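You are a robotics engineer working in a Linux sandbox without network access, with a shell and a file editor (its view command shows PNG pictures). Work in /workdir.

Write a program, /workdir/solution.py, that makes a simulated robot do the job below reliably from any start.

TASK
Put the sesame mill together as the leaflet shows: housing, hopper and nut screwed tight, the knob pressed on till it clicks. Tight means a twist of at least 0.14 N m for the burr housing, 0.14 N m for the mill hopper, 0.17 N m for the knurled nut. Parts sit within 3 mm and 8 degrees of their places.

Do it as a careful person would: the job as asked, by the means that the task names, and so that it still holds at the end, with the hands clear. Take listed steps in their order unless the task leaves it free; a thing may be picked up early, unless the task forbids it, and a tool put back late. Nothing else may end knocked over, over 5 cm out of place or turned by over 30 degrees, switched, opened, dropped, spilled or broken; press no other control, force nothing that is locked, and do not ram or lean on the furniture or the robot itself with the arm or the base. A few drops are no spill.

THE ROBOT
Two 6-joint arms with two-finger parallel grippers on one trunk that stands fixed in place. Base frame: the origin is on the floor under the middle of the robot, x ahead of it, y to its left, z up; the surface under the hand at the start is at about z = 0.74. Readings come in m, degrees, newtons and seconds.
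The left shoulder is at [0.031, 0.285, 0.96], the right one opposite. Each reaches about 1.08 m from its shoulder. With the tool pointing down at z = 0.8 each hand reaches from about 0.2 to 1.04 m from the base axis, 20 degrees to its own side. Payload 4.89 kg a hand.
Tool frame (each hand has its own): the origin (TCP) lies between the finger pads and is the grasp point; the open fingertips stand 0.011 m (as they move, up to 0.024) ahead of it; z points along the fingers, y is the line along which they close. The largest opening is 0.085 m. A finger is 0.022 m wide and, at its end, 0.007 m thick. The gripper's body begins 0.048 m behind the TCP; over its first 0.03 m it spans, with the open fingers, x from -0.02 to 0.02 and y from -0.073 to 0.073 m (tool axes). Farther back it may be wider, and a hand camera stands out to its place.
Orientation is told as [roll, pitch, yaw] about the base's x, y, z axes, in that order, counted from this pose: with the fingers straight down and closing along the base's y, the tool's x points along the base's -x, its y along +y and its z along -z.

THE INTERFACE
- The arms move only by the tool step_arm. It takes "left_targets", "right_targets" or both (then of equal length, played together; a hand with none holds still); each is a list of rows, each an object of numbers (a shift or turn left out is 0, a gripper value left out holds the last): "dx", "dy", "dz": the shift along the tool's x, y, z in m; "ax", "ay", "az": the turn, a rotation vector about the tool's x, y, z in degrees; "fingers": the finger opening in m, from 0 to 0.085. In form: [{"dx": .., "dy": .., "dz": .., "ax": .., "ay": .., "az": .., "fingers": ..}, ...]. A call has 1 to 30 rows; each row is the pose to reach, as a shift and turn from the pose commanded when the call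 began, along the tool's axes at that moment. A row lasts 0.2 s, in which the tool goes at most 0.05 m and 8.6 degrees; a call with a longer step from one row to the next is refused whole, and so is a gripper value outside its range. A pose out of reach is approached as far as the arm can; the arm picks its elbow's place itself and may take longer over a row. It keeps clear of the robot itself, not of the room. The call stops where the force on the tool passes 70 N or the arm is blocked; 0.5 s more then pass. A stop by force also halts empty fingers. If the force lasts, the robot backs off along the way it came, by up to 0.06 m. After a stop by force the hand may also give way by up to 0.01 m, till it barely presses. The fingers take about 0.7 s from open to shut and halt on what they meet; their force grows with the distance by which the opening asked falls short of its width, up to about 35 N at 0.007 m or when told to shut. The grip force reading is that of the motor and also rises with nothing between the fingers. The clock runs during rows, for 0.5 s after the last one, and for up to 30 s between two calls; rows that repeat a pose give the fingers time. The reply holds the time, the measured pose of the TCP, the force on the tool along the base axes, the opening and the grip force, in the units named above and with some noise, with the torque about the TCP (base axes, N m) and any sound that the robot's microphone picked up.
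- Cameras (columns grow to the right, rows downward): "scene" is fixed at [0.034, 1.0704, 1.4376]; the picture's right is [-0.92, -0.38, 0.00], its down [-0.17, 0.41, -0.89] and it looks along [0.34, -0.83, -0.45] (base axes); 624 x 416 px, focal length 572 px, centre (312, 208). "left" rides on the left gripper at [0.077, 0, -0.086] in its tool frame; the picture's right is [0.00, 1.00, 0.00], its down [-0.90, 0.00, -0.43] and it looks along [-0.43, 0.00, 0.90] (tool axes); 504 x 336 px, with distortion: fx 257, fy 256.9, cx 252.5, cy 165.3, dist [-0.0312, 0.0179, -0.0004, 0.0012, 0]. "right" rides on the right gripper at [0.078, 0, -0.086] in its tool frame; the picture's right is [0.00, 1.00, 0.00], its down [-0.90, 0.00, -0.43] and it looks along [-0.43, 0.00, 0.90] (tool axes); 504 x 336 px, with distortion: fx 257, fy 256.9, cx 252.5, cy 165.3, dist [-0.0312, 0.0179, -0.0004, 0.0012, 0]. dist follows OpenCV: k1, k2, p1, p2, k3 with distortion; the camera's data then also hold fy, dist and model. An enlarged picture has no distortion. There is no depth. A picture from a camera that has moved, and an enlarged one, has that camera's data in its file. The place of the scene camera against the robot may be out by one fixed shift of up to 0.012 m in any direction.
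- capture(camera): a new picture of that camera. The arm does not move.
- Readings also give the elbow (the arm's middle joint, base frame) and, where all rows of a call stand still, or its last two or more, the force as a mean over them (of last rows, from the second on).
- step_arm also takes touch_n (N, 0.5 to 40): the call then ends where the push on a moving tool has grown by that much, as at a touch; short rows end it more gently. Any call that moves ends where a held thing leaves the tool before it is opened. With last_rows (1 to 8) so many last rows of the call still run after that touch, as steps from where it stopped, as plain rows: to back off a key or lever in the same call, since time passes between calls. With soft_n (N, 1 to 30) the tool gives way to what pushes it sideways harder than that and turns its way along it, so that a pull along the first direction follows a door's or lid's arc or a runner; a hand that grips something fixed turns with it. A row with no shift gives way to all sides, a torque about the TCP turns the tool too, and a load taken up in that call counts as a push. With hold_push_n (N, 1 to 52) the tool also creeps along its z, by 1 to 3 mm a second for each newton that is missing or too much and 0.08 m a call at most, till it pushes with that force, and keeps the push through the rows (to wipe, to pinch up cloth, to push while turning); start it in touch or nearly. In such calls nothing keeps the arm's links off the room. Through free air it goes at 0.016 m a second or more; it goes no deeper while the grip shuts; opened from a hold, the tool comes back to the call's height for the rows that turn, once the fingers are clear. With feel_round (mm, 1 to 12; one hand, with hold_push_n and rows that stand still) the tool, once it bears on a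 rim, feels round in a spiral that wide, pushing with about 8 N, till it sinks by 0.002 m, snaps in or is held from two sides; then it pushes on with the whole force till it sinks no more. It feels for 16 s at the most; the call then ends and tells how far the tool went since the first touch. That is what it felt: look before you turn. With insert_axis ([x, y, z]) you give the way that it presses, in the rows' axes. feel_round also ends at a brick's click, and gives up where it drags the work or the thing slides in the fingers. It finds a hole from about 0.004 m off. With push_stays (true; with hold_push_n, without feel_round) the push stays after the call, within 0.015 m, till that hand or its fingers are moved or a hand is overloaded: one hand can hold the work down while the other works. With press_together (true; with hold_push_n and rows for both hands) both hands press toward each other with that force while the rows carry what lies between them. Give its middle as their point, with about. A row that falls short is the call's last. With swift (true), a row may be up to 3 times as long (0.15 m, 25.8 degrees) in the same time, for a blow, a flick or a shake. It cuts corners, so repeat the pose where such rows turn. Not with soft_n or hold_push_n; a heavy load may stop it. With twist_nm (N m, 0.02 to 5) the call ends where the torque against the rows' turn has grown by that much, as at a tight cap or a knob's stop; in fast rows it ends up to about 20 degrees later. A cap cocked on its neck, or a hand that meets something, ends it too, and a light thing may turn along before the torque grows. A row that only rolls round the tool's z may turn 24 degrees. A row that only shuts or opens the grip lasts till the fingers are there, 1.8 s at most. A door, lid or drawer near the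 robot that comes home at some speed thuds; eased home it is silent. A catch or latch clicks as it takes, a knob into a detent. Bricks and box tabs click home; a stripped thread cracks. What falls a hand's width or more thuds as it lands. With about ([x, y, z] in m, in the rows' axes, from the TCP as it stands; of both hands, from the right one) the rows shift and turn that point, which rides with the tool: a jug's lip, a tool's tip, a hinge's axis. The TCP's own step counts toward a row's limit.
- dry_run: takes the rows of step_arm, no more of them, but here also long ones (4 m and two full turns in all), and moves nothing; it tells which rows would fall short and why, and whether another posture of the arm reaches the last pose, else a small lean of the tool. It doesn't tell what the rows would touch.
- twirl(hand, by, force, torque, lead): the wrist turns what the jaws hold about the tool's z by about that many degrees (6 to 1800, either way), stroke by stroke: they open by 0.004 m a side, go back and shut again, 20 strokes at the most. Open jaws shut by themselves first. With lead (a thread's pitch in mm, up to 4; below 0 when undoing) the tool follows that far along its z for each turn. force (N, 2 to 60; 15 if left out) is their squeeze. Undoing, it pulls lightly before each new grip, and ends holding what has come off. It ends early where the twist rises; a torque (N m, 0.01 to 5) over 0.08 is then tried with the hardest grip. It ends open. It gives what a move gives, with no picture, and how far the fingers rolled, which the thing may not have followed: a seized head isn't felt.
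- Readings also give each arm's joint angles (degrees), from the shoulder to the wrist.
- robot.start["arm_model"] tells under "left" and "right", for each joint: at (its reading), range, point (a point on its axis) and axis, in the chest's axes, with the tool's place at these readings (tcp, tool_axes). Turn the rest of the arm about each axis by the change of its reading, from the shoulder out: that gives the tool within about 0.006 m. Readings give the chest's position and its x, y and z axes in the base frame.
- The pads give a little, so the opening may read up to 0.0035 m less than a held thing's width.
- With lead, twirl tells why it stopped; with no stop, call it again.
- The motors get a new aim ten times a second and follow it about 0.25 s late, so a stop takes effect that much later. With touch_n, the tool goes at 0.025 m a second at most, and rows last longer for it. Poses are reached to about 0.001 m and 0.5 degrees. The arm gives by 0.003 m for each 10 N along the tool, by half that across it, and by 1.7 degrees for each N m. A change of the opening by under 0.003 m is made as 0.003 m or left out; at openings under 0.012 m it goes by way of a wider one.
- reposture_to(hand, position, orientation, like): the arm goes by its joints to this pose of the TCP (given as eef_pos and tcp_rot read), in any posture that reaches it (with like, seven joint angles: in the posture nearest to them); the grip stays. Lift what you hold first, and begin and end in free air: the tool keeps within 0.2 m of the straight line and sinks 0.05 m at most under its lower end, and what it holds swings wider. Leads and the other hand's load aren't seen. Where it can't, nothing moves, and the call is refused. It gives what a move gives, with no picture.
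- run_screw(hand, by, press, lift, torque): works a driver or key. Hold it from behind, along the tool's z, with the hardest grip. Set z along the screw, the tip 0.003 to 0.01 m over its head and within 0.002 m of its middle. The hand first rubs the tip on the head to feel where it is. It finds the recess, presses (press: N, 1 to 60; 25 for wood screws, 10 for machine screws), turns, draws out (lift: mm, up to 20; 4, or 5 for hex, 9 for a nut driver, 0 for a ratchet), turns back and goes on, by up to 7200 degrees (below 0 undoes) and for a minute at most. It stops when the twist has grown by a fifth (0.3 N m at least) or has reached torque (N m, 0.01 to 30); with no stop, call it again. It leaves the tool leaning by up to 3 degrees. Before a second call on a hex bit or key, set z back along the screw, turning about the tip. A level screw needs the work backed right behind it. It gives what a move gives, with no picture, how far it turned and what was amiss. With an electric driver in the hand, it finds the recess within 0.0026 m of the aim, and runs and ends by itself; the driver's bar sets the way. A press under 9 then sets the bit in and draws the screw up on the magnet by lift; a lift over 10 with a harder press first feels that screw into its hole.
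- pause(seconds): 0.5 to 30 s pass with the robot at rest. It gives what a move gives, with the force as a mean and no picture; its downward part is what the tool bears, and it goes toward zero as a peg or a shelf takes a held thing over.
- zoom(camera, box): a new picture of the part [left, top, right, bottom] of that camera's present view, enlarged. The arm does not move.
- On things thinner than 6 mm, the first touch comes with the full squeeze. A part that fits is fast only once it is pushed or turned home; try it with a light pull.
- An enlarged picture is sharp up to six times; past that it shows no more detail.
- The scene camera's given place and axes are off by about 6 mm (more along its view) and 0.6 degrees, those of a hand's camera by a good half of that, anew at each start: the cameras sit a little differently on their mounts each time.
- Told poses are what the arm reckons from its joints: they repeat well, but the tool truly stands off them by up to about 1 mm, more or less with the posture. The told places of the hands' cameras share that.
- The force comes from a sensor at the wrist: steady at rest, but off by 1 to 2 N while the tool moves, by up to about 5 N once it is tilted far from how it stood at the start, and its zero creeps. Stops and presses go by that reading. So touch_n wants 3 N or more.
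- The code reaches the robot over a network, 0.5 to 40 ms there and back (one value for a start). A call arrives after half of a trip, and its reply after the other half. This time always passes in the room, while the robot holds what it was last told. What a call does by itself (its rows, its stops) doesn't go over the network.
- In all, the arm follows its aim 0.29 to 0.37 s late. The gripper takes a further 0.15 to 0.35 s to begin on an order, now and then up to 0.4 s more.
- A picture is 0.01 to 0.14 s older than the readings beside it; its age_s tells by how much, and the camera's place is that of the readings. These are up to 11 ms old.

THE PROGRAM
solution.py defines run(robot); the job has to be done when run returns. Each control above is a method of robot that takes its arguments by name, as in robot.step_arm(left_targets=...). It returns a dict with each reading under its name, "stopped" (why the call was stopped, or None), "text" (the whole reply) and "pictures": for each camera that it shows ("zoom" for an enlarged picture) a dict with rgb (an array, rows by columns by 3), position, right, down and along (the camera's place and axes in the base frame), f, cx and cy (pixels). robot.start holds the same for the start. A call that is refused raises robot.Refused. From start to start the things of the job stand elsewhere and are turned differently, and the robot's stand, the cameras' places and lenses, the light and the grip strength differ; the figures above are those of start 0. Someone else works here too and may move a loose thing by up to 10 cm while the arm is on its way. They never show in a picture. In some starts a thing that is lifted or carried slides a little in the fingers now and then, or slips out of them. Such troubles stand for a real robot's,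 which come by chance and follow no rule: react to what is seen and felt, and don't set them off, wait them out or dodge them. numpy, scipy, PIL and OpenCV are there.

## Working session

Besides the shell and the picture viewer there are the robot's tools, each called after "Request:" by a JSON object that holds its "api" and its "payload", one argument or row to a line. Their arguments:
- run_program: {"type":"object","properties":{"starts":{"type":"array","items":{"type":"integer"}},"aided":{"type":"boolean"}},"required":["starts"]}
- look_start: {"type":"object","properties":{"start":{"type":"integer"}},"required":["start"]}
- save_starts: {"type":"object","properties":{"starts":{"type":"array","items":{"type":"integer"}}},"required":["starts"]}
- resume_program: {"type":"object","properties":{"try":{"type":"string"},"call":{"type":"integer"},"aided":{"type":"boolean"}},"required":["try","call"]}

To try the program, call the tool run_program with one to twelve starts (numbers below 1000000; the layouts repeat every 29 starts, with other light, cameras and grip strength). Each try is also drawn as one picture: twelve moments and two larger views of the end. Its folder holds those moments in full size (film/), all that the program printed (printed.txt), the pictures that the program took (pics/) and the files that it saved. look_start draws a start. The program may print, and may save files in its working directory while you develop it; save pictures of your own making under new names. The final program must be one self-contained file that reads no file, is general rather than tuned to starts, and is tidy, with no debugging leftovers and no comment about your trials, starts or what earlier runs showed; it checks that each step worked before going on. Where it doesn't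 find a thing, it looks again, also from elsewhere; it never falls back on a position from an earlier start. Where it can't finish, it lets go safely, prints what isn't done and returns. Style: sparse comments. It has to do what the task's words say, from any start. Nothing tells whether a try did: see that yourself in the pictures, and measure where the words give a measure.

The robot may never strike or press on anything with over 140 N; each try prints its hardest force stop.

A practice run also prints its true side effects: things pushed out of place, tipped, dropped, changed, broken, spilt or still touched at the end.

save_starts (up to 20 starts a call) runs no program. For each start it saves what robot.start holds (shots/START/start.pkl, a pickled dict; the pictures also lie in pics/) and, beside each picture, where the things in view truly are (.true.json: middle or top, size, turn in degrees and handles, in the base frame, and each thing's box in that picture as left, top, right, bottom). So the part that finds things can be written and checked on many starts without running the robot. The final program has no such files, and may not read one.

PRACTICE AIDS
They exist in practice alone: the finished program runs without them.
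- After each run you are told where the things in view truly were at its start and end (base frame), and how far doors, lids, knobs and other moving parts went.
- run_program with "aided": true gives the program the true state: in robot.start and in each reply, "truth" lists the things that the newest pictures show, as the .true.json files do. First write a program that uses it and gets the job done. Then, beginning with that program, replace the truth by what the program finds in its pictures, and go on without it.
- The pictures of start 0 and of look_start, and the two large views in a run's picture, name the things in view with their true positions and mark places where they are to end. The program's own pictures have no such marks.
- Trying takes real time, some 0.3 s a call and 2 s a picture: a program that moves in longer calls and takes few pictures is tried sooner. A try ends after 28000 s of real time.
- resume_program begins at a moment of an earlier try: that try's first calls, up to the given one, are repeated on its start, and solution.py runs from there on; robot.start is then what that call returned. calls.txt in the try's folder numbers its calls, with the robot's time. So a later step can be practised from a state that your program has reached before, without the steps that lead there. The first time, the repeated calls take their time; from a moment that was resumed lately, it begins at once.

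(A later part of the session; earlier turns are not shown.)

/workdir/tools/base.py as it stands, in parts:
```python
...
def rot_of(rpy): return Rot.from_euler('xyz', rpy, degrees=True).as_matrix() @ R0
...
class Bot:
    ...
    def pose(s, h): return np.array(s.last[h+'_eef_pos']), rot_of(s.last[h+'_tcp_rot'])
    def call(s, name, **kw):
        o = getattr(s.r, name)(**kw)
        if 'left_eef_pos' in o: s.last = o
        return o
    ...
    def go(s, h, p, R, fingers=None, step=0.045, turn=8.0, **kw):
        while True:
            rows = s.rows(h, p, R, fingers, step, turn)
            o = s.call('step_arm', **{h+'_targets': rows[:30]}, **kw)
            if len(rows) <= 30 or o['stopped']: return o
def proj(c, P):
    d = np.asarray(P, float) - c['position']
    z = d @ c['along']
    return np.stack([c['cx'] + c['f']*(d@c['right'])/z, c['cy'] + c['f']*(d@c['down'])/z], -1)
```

View /tmp/m.png

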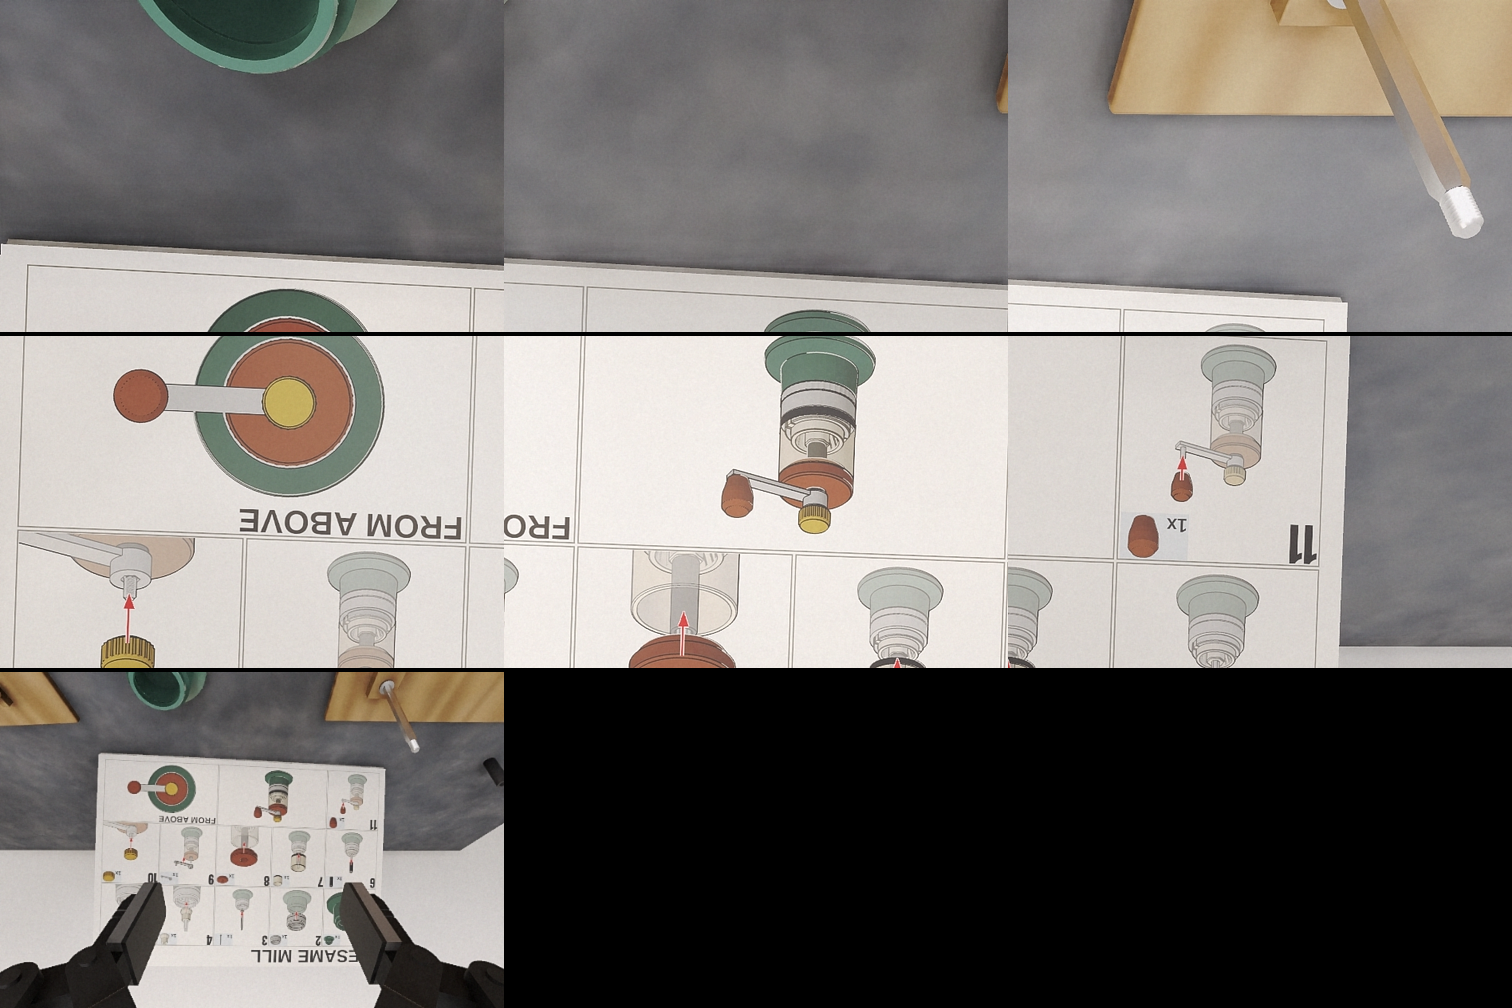

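```bash
cd /workdir; cat >> tools/base.py <<'E'
CAM_P = np.array([0.077, 0, -0.086]); CAM_ALONG = np.array([-0.43, 0, 0.903])
def look_pose(P, dist, yaw=0, pitch=0, up=0.0):
    R = Rot.from_euler('z', yaw, degrees=True).as_matrix() @ rot_of([0, pitch, 0])
    a = R @ Rot.from_euler('y', up, degrees=True).as_matrix() @ CAM_ALONG
    return np.array(P) - a*dist - R @ CAM_P, R
def cam_now(b, h):
    p, R = b.pose(h)
    al = R@CAM_ALONG; ri = R@np.array([0,1.,0])
    return dict(position=p+R@CAM_P, along=al, right=ri, down=np.cross(al, ri), f=257., cx=252.5, cy=165.3)
def zoom_at(b, h, P, w=84):
    u, v = proj(cam_now(b, h), P)
    hh = w*2/3
    u = np.clip(u, w/2, 504-w/2); v = np.clip(v, hh/2, 336-hh/2)
    return b.call('zoom', camera=h, box=[int(u-w/2), int(v-hh/2), int(u-w/2)+w, int(v-hh/2)+int(hh)])
E
cat tools/base.py > solution.py; cat >> solution.py <<'E'
def run(robot):
    b = Bot(robot)
    T = {t['name']: t for t in robot.start['truth']}
    o = b.go('right', [0.5, -0.45, 1.05], rot_of([0,0,0]))
    o = b.go('left', [0.55, 0.02, 1.09], rot_of([0,-50,0]))
    o = b.call('capture', camera='left')
    for y in (10, 80):
        for x in (100, 200, 300):
            o = b.call('zoom', camera='left', box=[x,y,x+120,y+80])
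    o = b.call('zoom', camera='left', box=[190,120,310,200])
E
```

```text
(no output)
```

Request:
{"api": "run_program", "payload": {
  "starts": [0],
  "aided": true
}}

```text
start 0: the program ran to its end; ended at 4 s after 10 calls; force stops 0; side effects: none; picture: runs/004_start0/film.png
truly, at the start (base frame, m): mill cup middle [0.501, -0.068, 0.763], turned 67.0 degrees; mill shaft middle [0.514, 0.16, 0.803], turned -90.0 degrees; cone burr middle [0.473, 0.293, 0.762], turned 75.0 degrees; ring burr middle [0.444, 0.05, 0.752], turned -112.0 degrees; spacer sleeve middle [0.635, 0.377, 0.762], turned -31.0 degrees; hopper lid middle [0.24, -0.208, 0.748], turned -160.0 degrees; mill crank middle [0.523, -0.287, 0.768], turned -87.0 degrees; burr housing middle [0.298, 0.157, 0.764], turned -174.0 degrees; mill hopper middle [0.43, -0.237, 0.774], turned -8.0 degrees; knurled nut middle [0.455, -0.339, 0.757], turned -131.0 degrees; crank knob middle [0.405, -0.538, 0.752], turned 90.0 degrees; crank board middle [0.435, -0.33, 0.749], turned -87.0 degrees; burr board middle [0.424, 0.24, 0.752], turned -90.0 degrees; mill leaflet middle [0.729, 0.008, 0.873], turned -94.0 degrees
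truly, at the end (base frame, m): mill cup middle [0.501, -0.068, 0.763], turned 67.0 degrees; mill shaft middle [0.514, 0.16, 0.803], turned -90.0 degrees; cone burr middle [0.473, 0.293, 0.762], turned 75.0 degrees; ring burr middle [0.444, 0.05, 0.752], turned -112.0 degrees; spacer sleeve middle [0.635, 0.377, 0.762], turned -31.0 degrees; hopper lid middle [0.24, -0.208, 0.748], turned -160.0 degrees; mill crank middle [0.523, -0.287, 0.768], turned -87.0 degrees; burr housing middle [0.298, 0.157, 0.764], turned -174.0 degrees; mill hopper middle [0.43, -0.237, 0.774], turned -8.0 degrees; knurled nut middle [0.455, -0.339, 0.757], turned -131.0 degrees; crank knob middle [0.405, -0.538, 0.752], turned 90.0 degrees; mill leaflet middle [0.729, 0.008, 0.873], turned -94.0 degrees; crank board middle [0.435, -0.33, 0.749], turned -87.0 degrees; burr board middle [0.424, 0.24, 0.752], turned -90.0 degrees; napkin middle [0.512, -0.794, 0.763], its own corners [[0.52, -0.81, 0.74], [0.603, -0.778, 0.741], [0.452, -0.775, 0.793], [0.417, -0.751, 0.741]], 15% lying open
```

```bash
cd /workdir; cat > tools/mont.py <<'E'
import sys,glob
from PIL import Image, ImageDraw
def mont(fs, cols=3, rot=0, out='/tmp/m.png', scale=1.0, label=True):
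    ims=[Image.open(f).convert('RGB') for f in fs]
    if rot: ims=[i.rotate(rot) for i in ims]
    if scale!=1: ims=[i.resize((int(i.width*scale),int(i.height*scale)),Image.LANCZOS) for i in ims]
    w=max(i.width for i in ims); h=max(i.height for i in ims)
    W=Image.new('RGB',(w*cols,h*((len(ims)+cols-1)//cols)))
    for k,(i,f) in enumerate(zip(ims,fs)):
        if label: ImageDraw.Draw(i).text((3,3),f.split('/')[-1][:-4],fill=(255,0,255))
        W.paste(i,((k%cols)*w,(k//cols)*h))
    W.save(out)
if __name__=='__main__':
    import argparse
    a=argparse.ArgumentParser(); a.add_argument('f',nargs='+'); a.add_argument('-c',type=int,default=3); a.add_argument('-r',type=int,default=0); a.add_argument('-s',type=float,default=1); a.add_argument('-o',default='/tmp/m.png')
    a=a.parse_args(); mont(a.f,a.c,a.r,a.o,a.s)
E
python3 tools/mont.py -r 180 $(ls -r runs/004_start0/pics/0{03,04,05,06,07,08,09,10}*.png)
```

```text
(no output)
```

View /tmp/m.png

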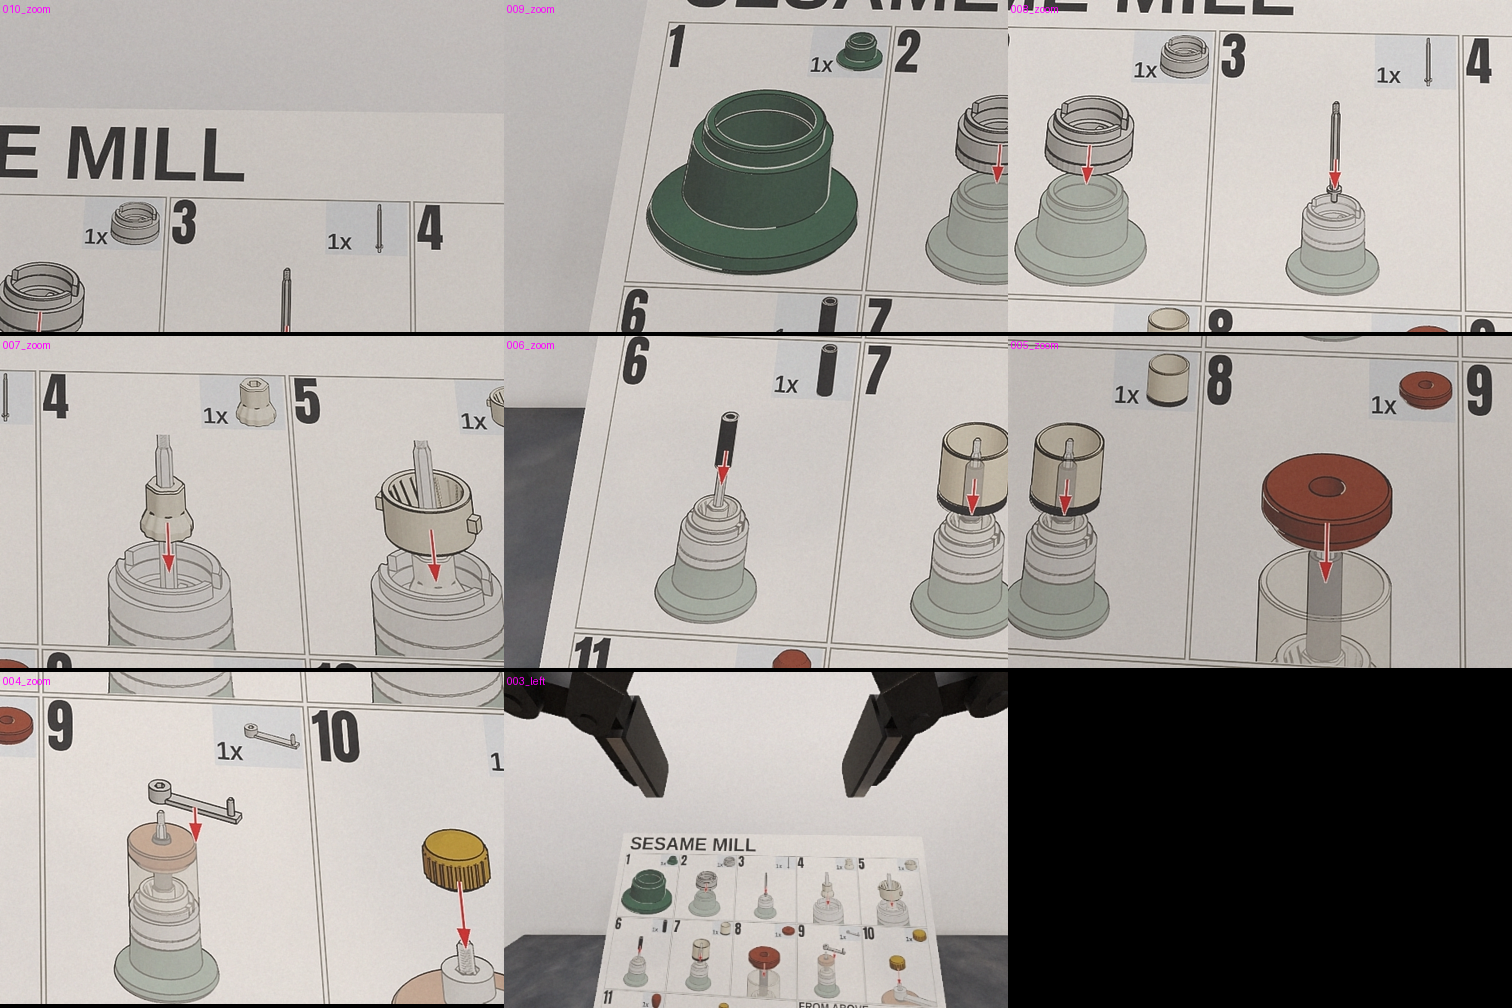

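```bash
cd /workdir; cat tools/base.py > solution.py; cat >> solution.py <<'E'
def run(robot):
    b = Bot(robot)
    T = {t['name']: t for t in robot.start['truth']}
    o = b.go('right', [0.5, -0.45, 1.05], rot_of([0,0,0]))
    def views(h, n, w1, w2, yaw=0):
        P = np.array(T[n]['centre'])
        p, R = look_pose(P, 0.24, yaw, -25.5, 0)
        p, R = look_pose(P, 0.24, yaw, 0, 25.4)
        b.go(h, p, R, fingers=0.085); o=zoom_at(b, h, P, w1); print(n, 'top', b.pose(h)[0])
        p, R = look_pose(P, 0.24, yaw, -35, 10)
        b.go(h, p, R); o=zoom_at(b, h, P, w2); print(n, 'side', b.pose(h)[0])
        b.go(h, b.pose(h)[0]+[0,0,0.1], R)
    for n,w in [('mill cup',150),('ring burr',84),('burr housing',108),('cone burr',84),('spacer sleeve',84)]:
        views('left', n, w, w)
    P = np.array(T['mill shaft']['centre'])
    p, R = look_pose(P, 0.28, 0, 0, 25.4)
    b.go('left', p+[0,0,0.05], R); zoom_at(b,'left',P,84)
    p, R = look_pose(P, 0.24, 0, -45, 10)
    b.go('left', p, R); zoom_at(b,'left',P+[0,0,0.03],84); zoom_at(b,'left',P-[0,0,0.03],84)
    b.go('left', [0.45,0.35,1.05], rot_of([0,0,0]))
    for n,w in [('mill hopper',120),('mill crank',120),('knurled nut',84),('crank knob',84),('hopper lid',108)]:
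        views('right', n, w, w)
E
```

```text
(no output)
```

Request:
{"api": "run_program", "payload": {
  "starts": [0],
  "aided": true
}}

```text
start 0: the program ran to its end; ended at 55 s after 57 calls; force stops 0; side effects: none; picture: runs/005_start0/film.png
truly, at the start (base frame, m): mill cup middle [0.501, -0.068, 0.763], turned 67.0 degrees; mill shaft middle [0.514, 0.16, 0.803], turned -90.0 degrees; cone burr middle [0.473, 0.293, 0.762], turned 75.0 degrees; ring burr middle [0.444, 0.05, 0.752], turned -112.0 degrees; spacer sleeve middle [0.635, 0.377, 0.762], turned -31.0 degrees; hopper lid middle [0.24, -0.208, 0.748], turned -160.0 degrees; mill crank middle [0.523, -0.287, 0.768], turned -87.0 degrees; burr housing middle [0.298, 0.157, 0.764], turned -174.0 degrees; mill hopper middle [0.43, -0.237, 0.774], turned -8.0 degrees; knurled nut middle [0.455, -0.339, 0.757], turned -131.0 degrees; crank knob middle [0.405, -0.538, 0.752], turned 90.0 degrees; crank board middle [0.435, -0.33, 0.749], turned -87.0 degrees; burr board middle [0.424, 0.24, 0.752], turned -90.0 degrees; mill leaflet middle [0.729, 0.008, 0.873], turned -94.0 degrees
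truly, at the end (base frame, m): mill cup middle [0.501, -0.068, 0.763], turned 67.0 degrees; mill shaft middle [0.514, 0.16, 0.803], turned -90.0 degrees; cone burr middle [0.473, 0.293, 0.762], turned 75.0 degrees; ring burr middle [0.444, 0.05, 0.752], turned -112.0 degrees; spacer sleeve middle [0.635, 0.377, 0.762], turned -31.0 degrees; hopper lid middle [0.24, -0.208, 0.748], turned -160.0 degrees; mill crank middle [0.523, -0.287, 0.768], turned -87.0 degrees; burr housing middle [0.298, 0.157, 0.764], turned -174.0 degrees; mill hopper middle [0.43, -0.237, 0.774], turned -8.0 degrees; knurled nut middle [0.455, -0.339, 0.757], turned -131.0 degrees; crank knob middle [0.405, -0.538, 0.752], turned 90.0 degrees; crank board middle [0.435, -0.33, 0.749], turned -87.0 degrees; burr board middle [0.424, 0.24, 0.752], turned -90.0 degrees; napkin middle [0.512, -0.794, 0.763], its own corners [[0.52, -0.81, 0.74], [0.603, -0.778, 0.741], [0.452, -0.775, 0.793], [0.417, -0.751, 0.741]], 15% lying open
mill cup top [ 0.5778 -0.068   0.9166]
mill cup side [ 0.4281 -0.0669  0.8902]
ring burr top [0.5205 0.0497 0.9061]
ring burr side [0.3718 0.0505 0.8781]
burr housing top [0.3752 0.1569 0.9188]
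burr housing side [0.225  0.1583 0.8896]
cone burr top [0.55   0.2937 0.9164]
cone burr side [0.4097 0.2926 0.8902]
spacer sleeve top [0.7117 0.3763 0.9148]
spacer sleeve side [0.5627 0.3775 0.8885]
mill hopper top [ 0.5061 -0.2367  0.9272]
mill hopper side [ 0.3597 -0.237   0.9019]
mill crank top [ 0.6005 -0.2866  0.9227]
mill crank side [ 0.4497 -0.2871  0.8951]
knurled nut top [ 0.5323 -0.3387  0.9109]
knurled nut side [ 0.4082 -0.3387  0.8884]
crank knob top [ 0.4821 -0.538   0.9071]
crank knob side [ 0.3713 -0.5374  0.8851]
hopper lid top [ 0.3659 -0.5057  0.9772]
hopper lid side [ 0.3659 -0.5057  0.9772]
```

```bash
cd /workdir; ls runs/005_start0/pics/*zoom.png | wc -l;  python3 tools/mont.py -c 4 $(ls runs/005_start0/pics/*zoom.png | head -13); python3 tools/mont.py -c 4 -o /tmp/m2.png $(ls runs/005_start0/pics/*zoom.png | tail -10)
```

```text
23
```

View /tmp/m.png

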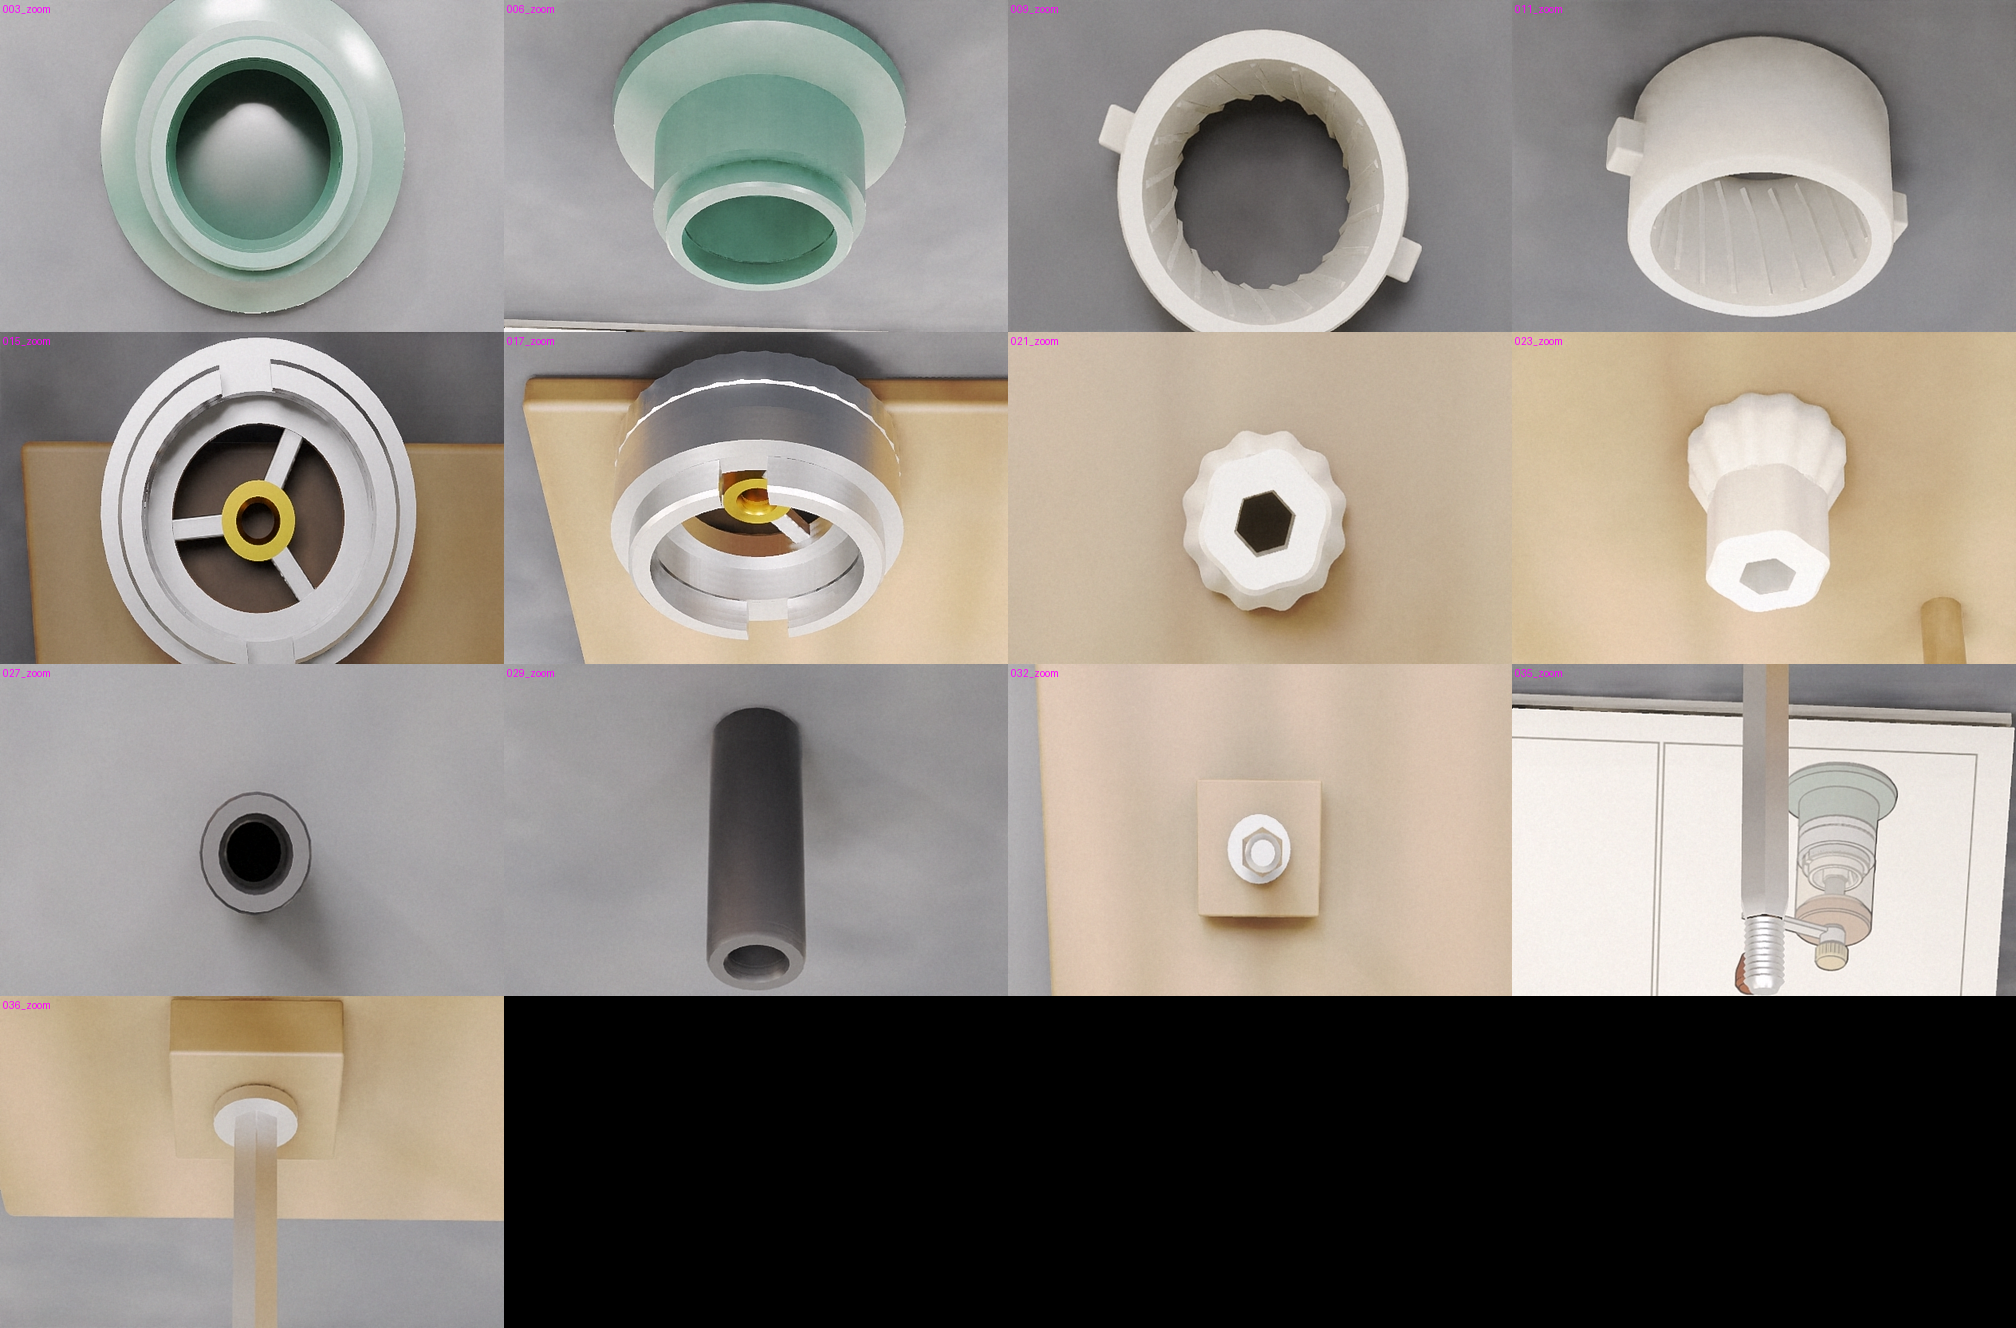

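View /tmp/m2.png

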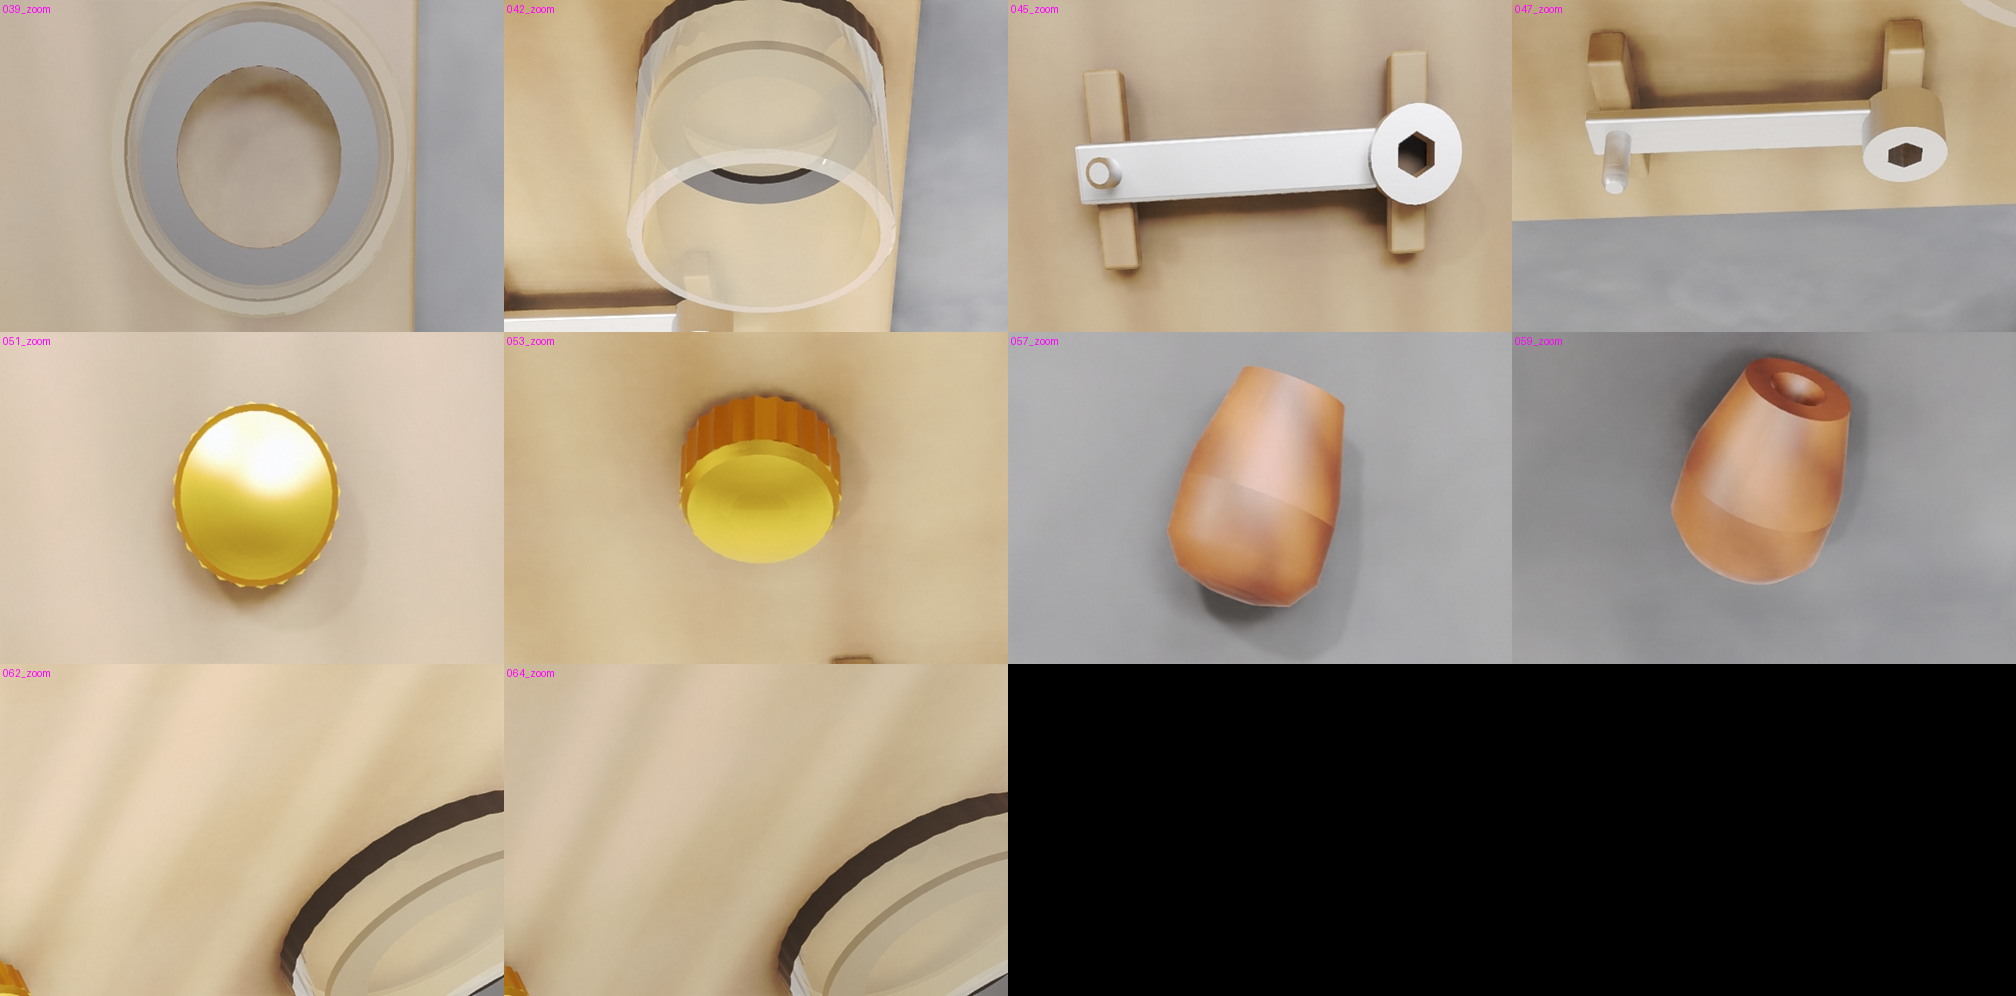

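```bash
cd /workdir; cat tools/base.py > solution.py; cat >> solution.py <<'E'
import time
def run(robot):
    b = Bot(robot)
    t0=time.time()
    T = {t['name']: t for t in robot.start['truth']}
    log=[]
    def snap(h,P,w,tag):
        b.call('pause',seconds=0.6)
        o=zoom_at(b,h,P,w); log.append((tag,h,dict(b.last,truth=None,pictures=None),o['pictures']['zoom']))
    def go(h,p,R,**k):
        o=b.go(h,p,R,**k)
        if o['stopped']: print(h,p,o['stopped'])
    go('right', [0.5, -0.45, 1.05], rot_of([0,0,0]))
    P=np.array(T['mill cup']['centre'])+[0,0,0.023]
    for yaw,pitch,d,up in [(0,0,0.2,25),(0,0,0.2,0),(0,0,0.3,25),(-60,0,0.2,25),(-120,0,0.2,25),(-120,0,0.2,0),(-60,-30,0.2,0),(0,-30,0.2,0),(60,0,0.2,25),(120,0,0.2,25),(90,0,0.2,0),(0,20,0.2,25)]:
        p,R=look_pose(P,d,yaw,pitch,up); go('left',p,R); snap('left',P,108,'cup')
    go('left',[0.45,0.3,1.0],rot_of([0,0,0]))
    for f in (0.085,0.05,0.02,0.0):
        go('left',[0.45,0.3,1.0],rot_of([0,0,0]),fingers=f); b.call('pause',seconds=1)
        o=b.call('zoom',camera='left',box=[126,168,378,336]); log.append(('fing',f,dict(b.last,truth=None,pictures=None),o['pictures']['zoom']))
    print(time.time()-t0)
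    P=np.array(T['hopper lid']['centre'])
    for yaw,pitch,d,up in [(0,0,0.2,25),(0,0,0.2,0),(90,-35,0.2,0)]:
        p,R=look_pose(P,d,yaw,pitch,up); go('right',p,R); snap('right',P,120,'lid')
    go('right',[0.45,-0.2,1.0],rot_of([0,0,0]))
    R=Rot.from_euler('z',90,degrees=True).as_matrix()@rot_of([0,-60,0])
    go('right',[0.45,0.0,1.05],R)
    for yaw,f in ((0,0.085),(90,0.085),(90,0.04),(90,0.0)):
        go('left',[0.45,0.3,1.0],rot_of([0,0,yaw]),fingers=f); b.call('pause',seconds=1)
        o=b.call('zoom',camera='right',box=[102,10,402,210]); log.append(('grip',f,dict(b.last,truth=None,pictures=None),o['pictures']['zoom']))
    for rows in ([{'dz':-0.5}],[{'dx':0.3}],[{'az':300}]):
        o=robot.dry_run(right_targets=rows); print(o['text'], o.keys())
    pickle.dump(log,open('log.pkl','wb'))
    print(time.time()-t0)
E
```

```text
(no output)
```

Request:
{"api": "run_program", "payload": {
  "starts": [0],
  "aided": true
}}

```text
start 0: the program ran to its end; ended at 82 s after 76 calls; force stops 0; side effects: none; picture: runs/006_start0/film.png
truly, at the start (base frame, m): mill cup middle [0.501, -0.068, 0.763], turned 67.0 degrees; mill shaft middle [0.514, 0.16, 0.803], turned -90.0 degrees; cone burr middle [0.473, 0.293, 0.762], turned 75.0 degrees; ring burr middle [0.444, 0.05, 0.752], turned -112.0 degrees; spacer sleeve middle [0.635, 0.377, 0.762], turned -31.0 degrees; hopper lid middle [0.24, -0.208, 0.748], turned -160.0 degrees; mill crank middle [0.523, -0.287, 0.768], turned -87.0 degrees; burr housing middle [0.298, 0.157, 0.764], turned -174.0 degrees; mill hopper middle [0.43, -0.237, 0.774], turned -8.0 degrees; knurled nut middle [0.455, -0.339, 0.757], turned -131.0 degrees; crank knob middle [0.405, -0.538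, 0.752], turned 90.0 degrees; crank board middle [0.435, -0.33, 0.749], turned -87.0 degrees; burr board middle [0.424, 0.24, 0.752], turned -90.0 degrees; mill leaflet middle [0.729, 0.008, 0.873], turned -94.0 degrees
truly, at the end (base frame, m): mill cup middle [0.501, -0.068, 0.763], turned 67.0 degrees; mill shaft middle [0.514, 0.16, 0.803], turned -90.0 degrees; cone burr middle [0.473, 0.293, 0.762], turned 75.0 degrees; ring burr middle [0.444, 0.05, 0.752], turned -112.0 degrees; spacer sleeve middle [0.635, 0.377, 0.762], turned -31.0 degrees; hopper lid middle [0.24, -0.208, 0.748], turned -160.0 degrees; mill crank middle [0.523, -0.287, 0.768], turned -87.0 degrees; burr housing middle [0.298, 0.157, 0.764], turned -174.0 degrees; mill hopper middle [0.43, -0.237, 0.774], turned -8.0 degrees; knurled nut middle [0.455, -0.339, 0.757], turned -131.0 degrees; crank knob middle [0.405, -0.538, 0.752], turned 90.0 degrees; burr board middle [0.424, 0.24, 0.752], turned -90.0 degrees; mill leaflet middle [0.729, 0.008, 0.873], turned -94.0 degrees; crank board middle [0.435, -0.33, 0.749], turned -87.0 degrees
52.79051089286804
every row is in reach dict_keys(['stopped', 'text', 'every row is in reach', 'truth', 'pictures'])
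every row is in reach dict_keys(['stopped', 'text', 'every row is in reach', 'truth', 'pictures'])
right hand would fall short: row 1 (row 1: joint 6 at its end (1 is at the shoulder); short by 0.001 m and 54.0 degrees; another posture of the arm reaches the last pose) dict_keys(['stopped', 'text', 'right hand would fall short', 'truth', 'pictures'])
80.52678322792053
```

```bash
cd /workdir; ls runs runs/006*; cat runs/006*/printed.txt; python3 tools/mont.py -c 4 $(ls runs/006_start0/pics/*zoom.png | tail -11)
```

```text
runs:
003_start0
004_start0
005_start0
006_start0

runs/006_start0:
calls.txt
film
film.png
log.pkl
pics
printed.txt
solution.py
52.79051089286804
every row is in reach dict_keys(['stopped', 'text', 'every row is in reach', 'truth', 'pictures'])
every row is in reach dict_keys(['stopped', 'text', 'every row is in reach', 'truth', 'pictures'])
right hand would fall short: row 1 (row 1: joint 6 at its end (1 is at the shoulder); short by 0.001 m and 54.0 degrees; another posture of the arm reaches the last pose) dict_keys(['stopped', 'text', 'right hand would fall short', 'truth', 'pictures'])
80.52678322792053
```

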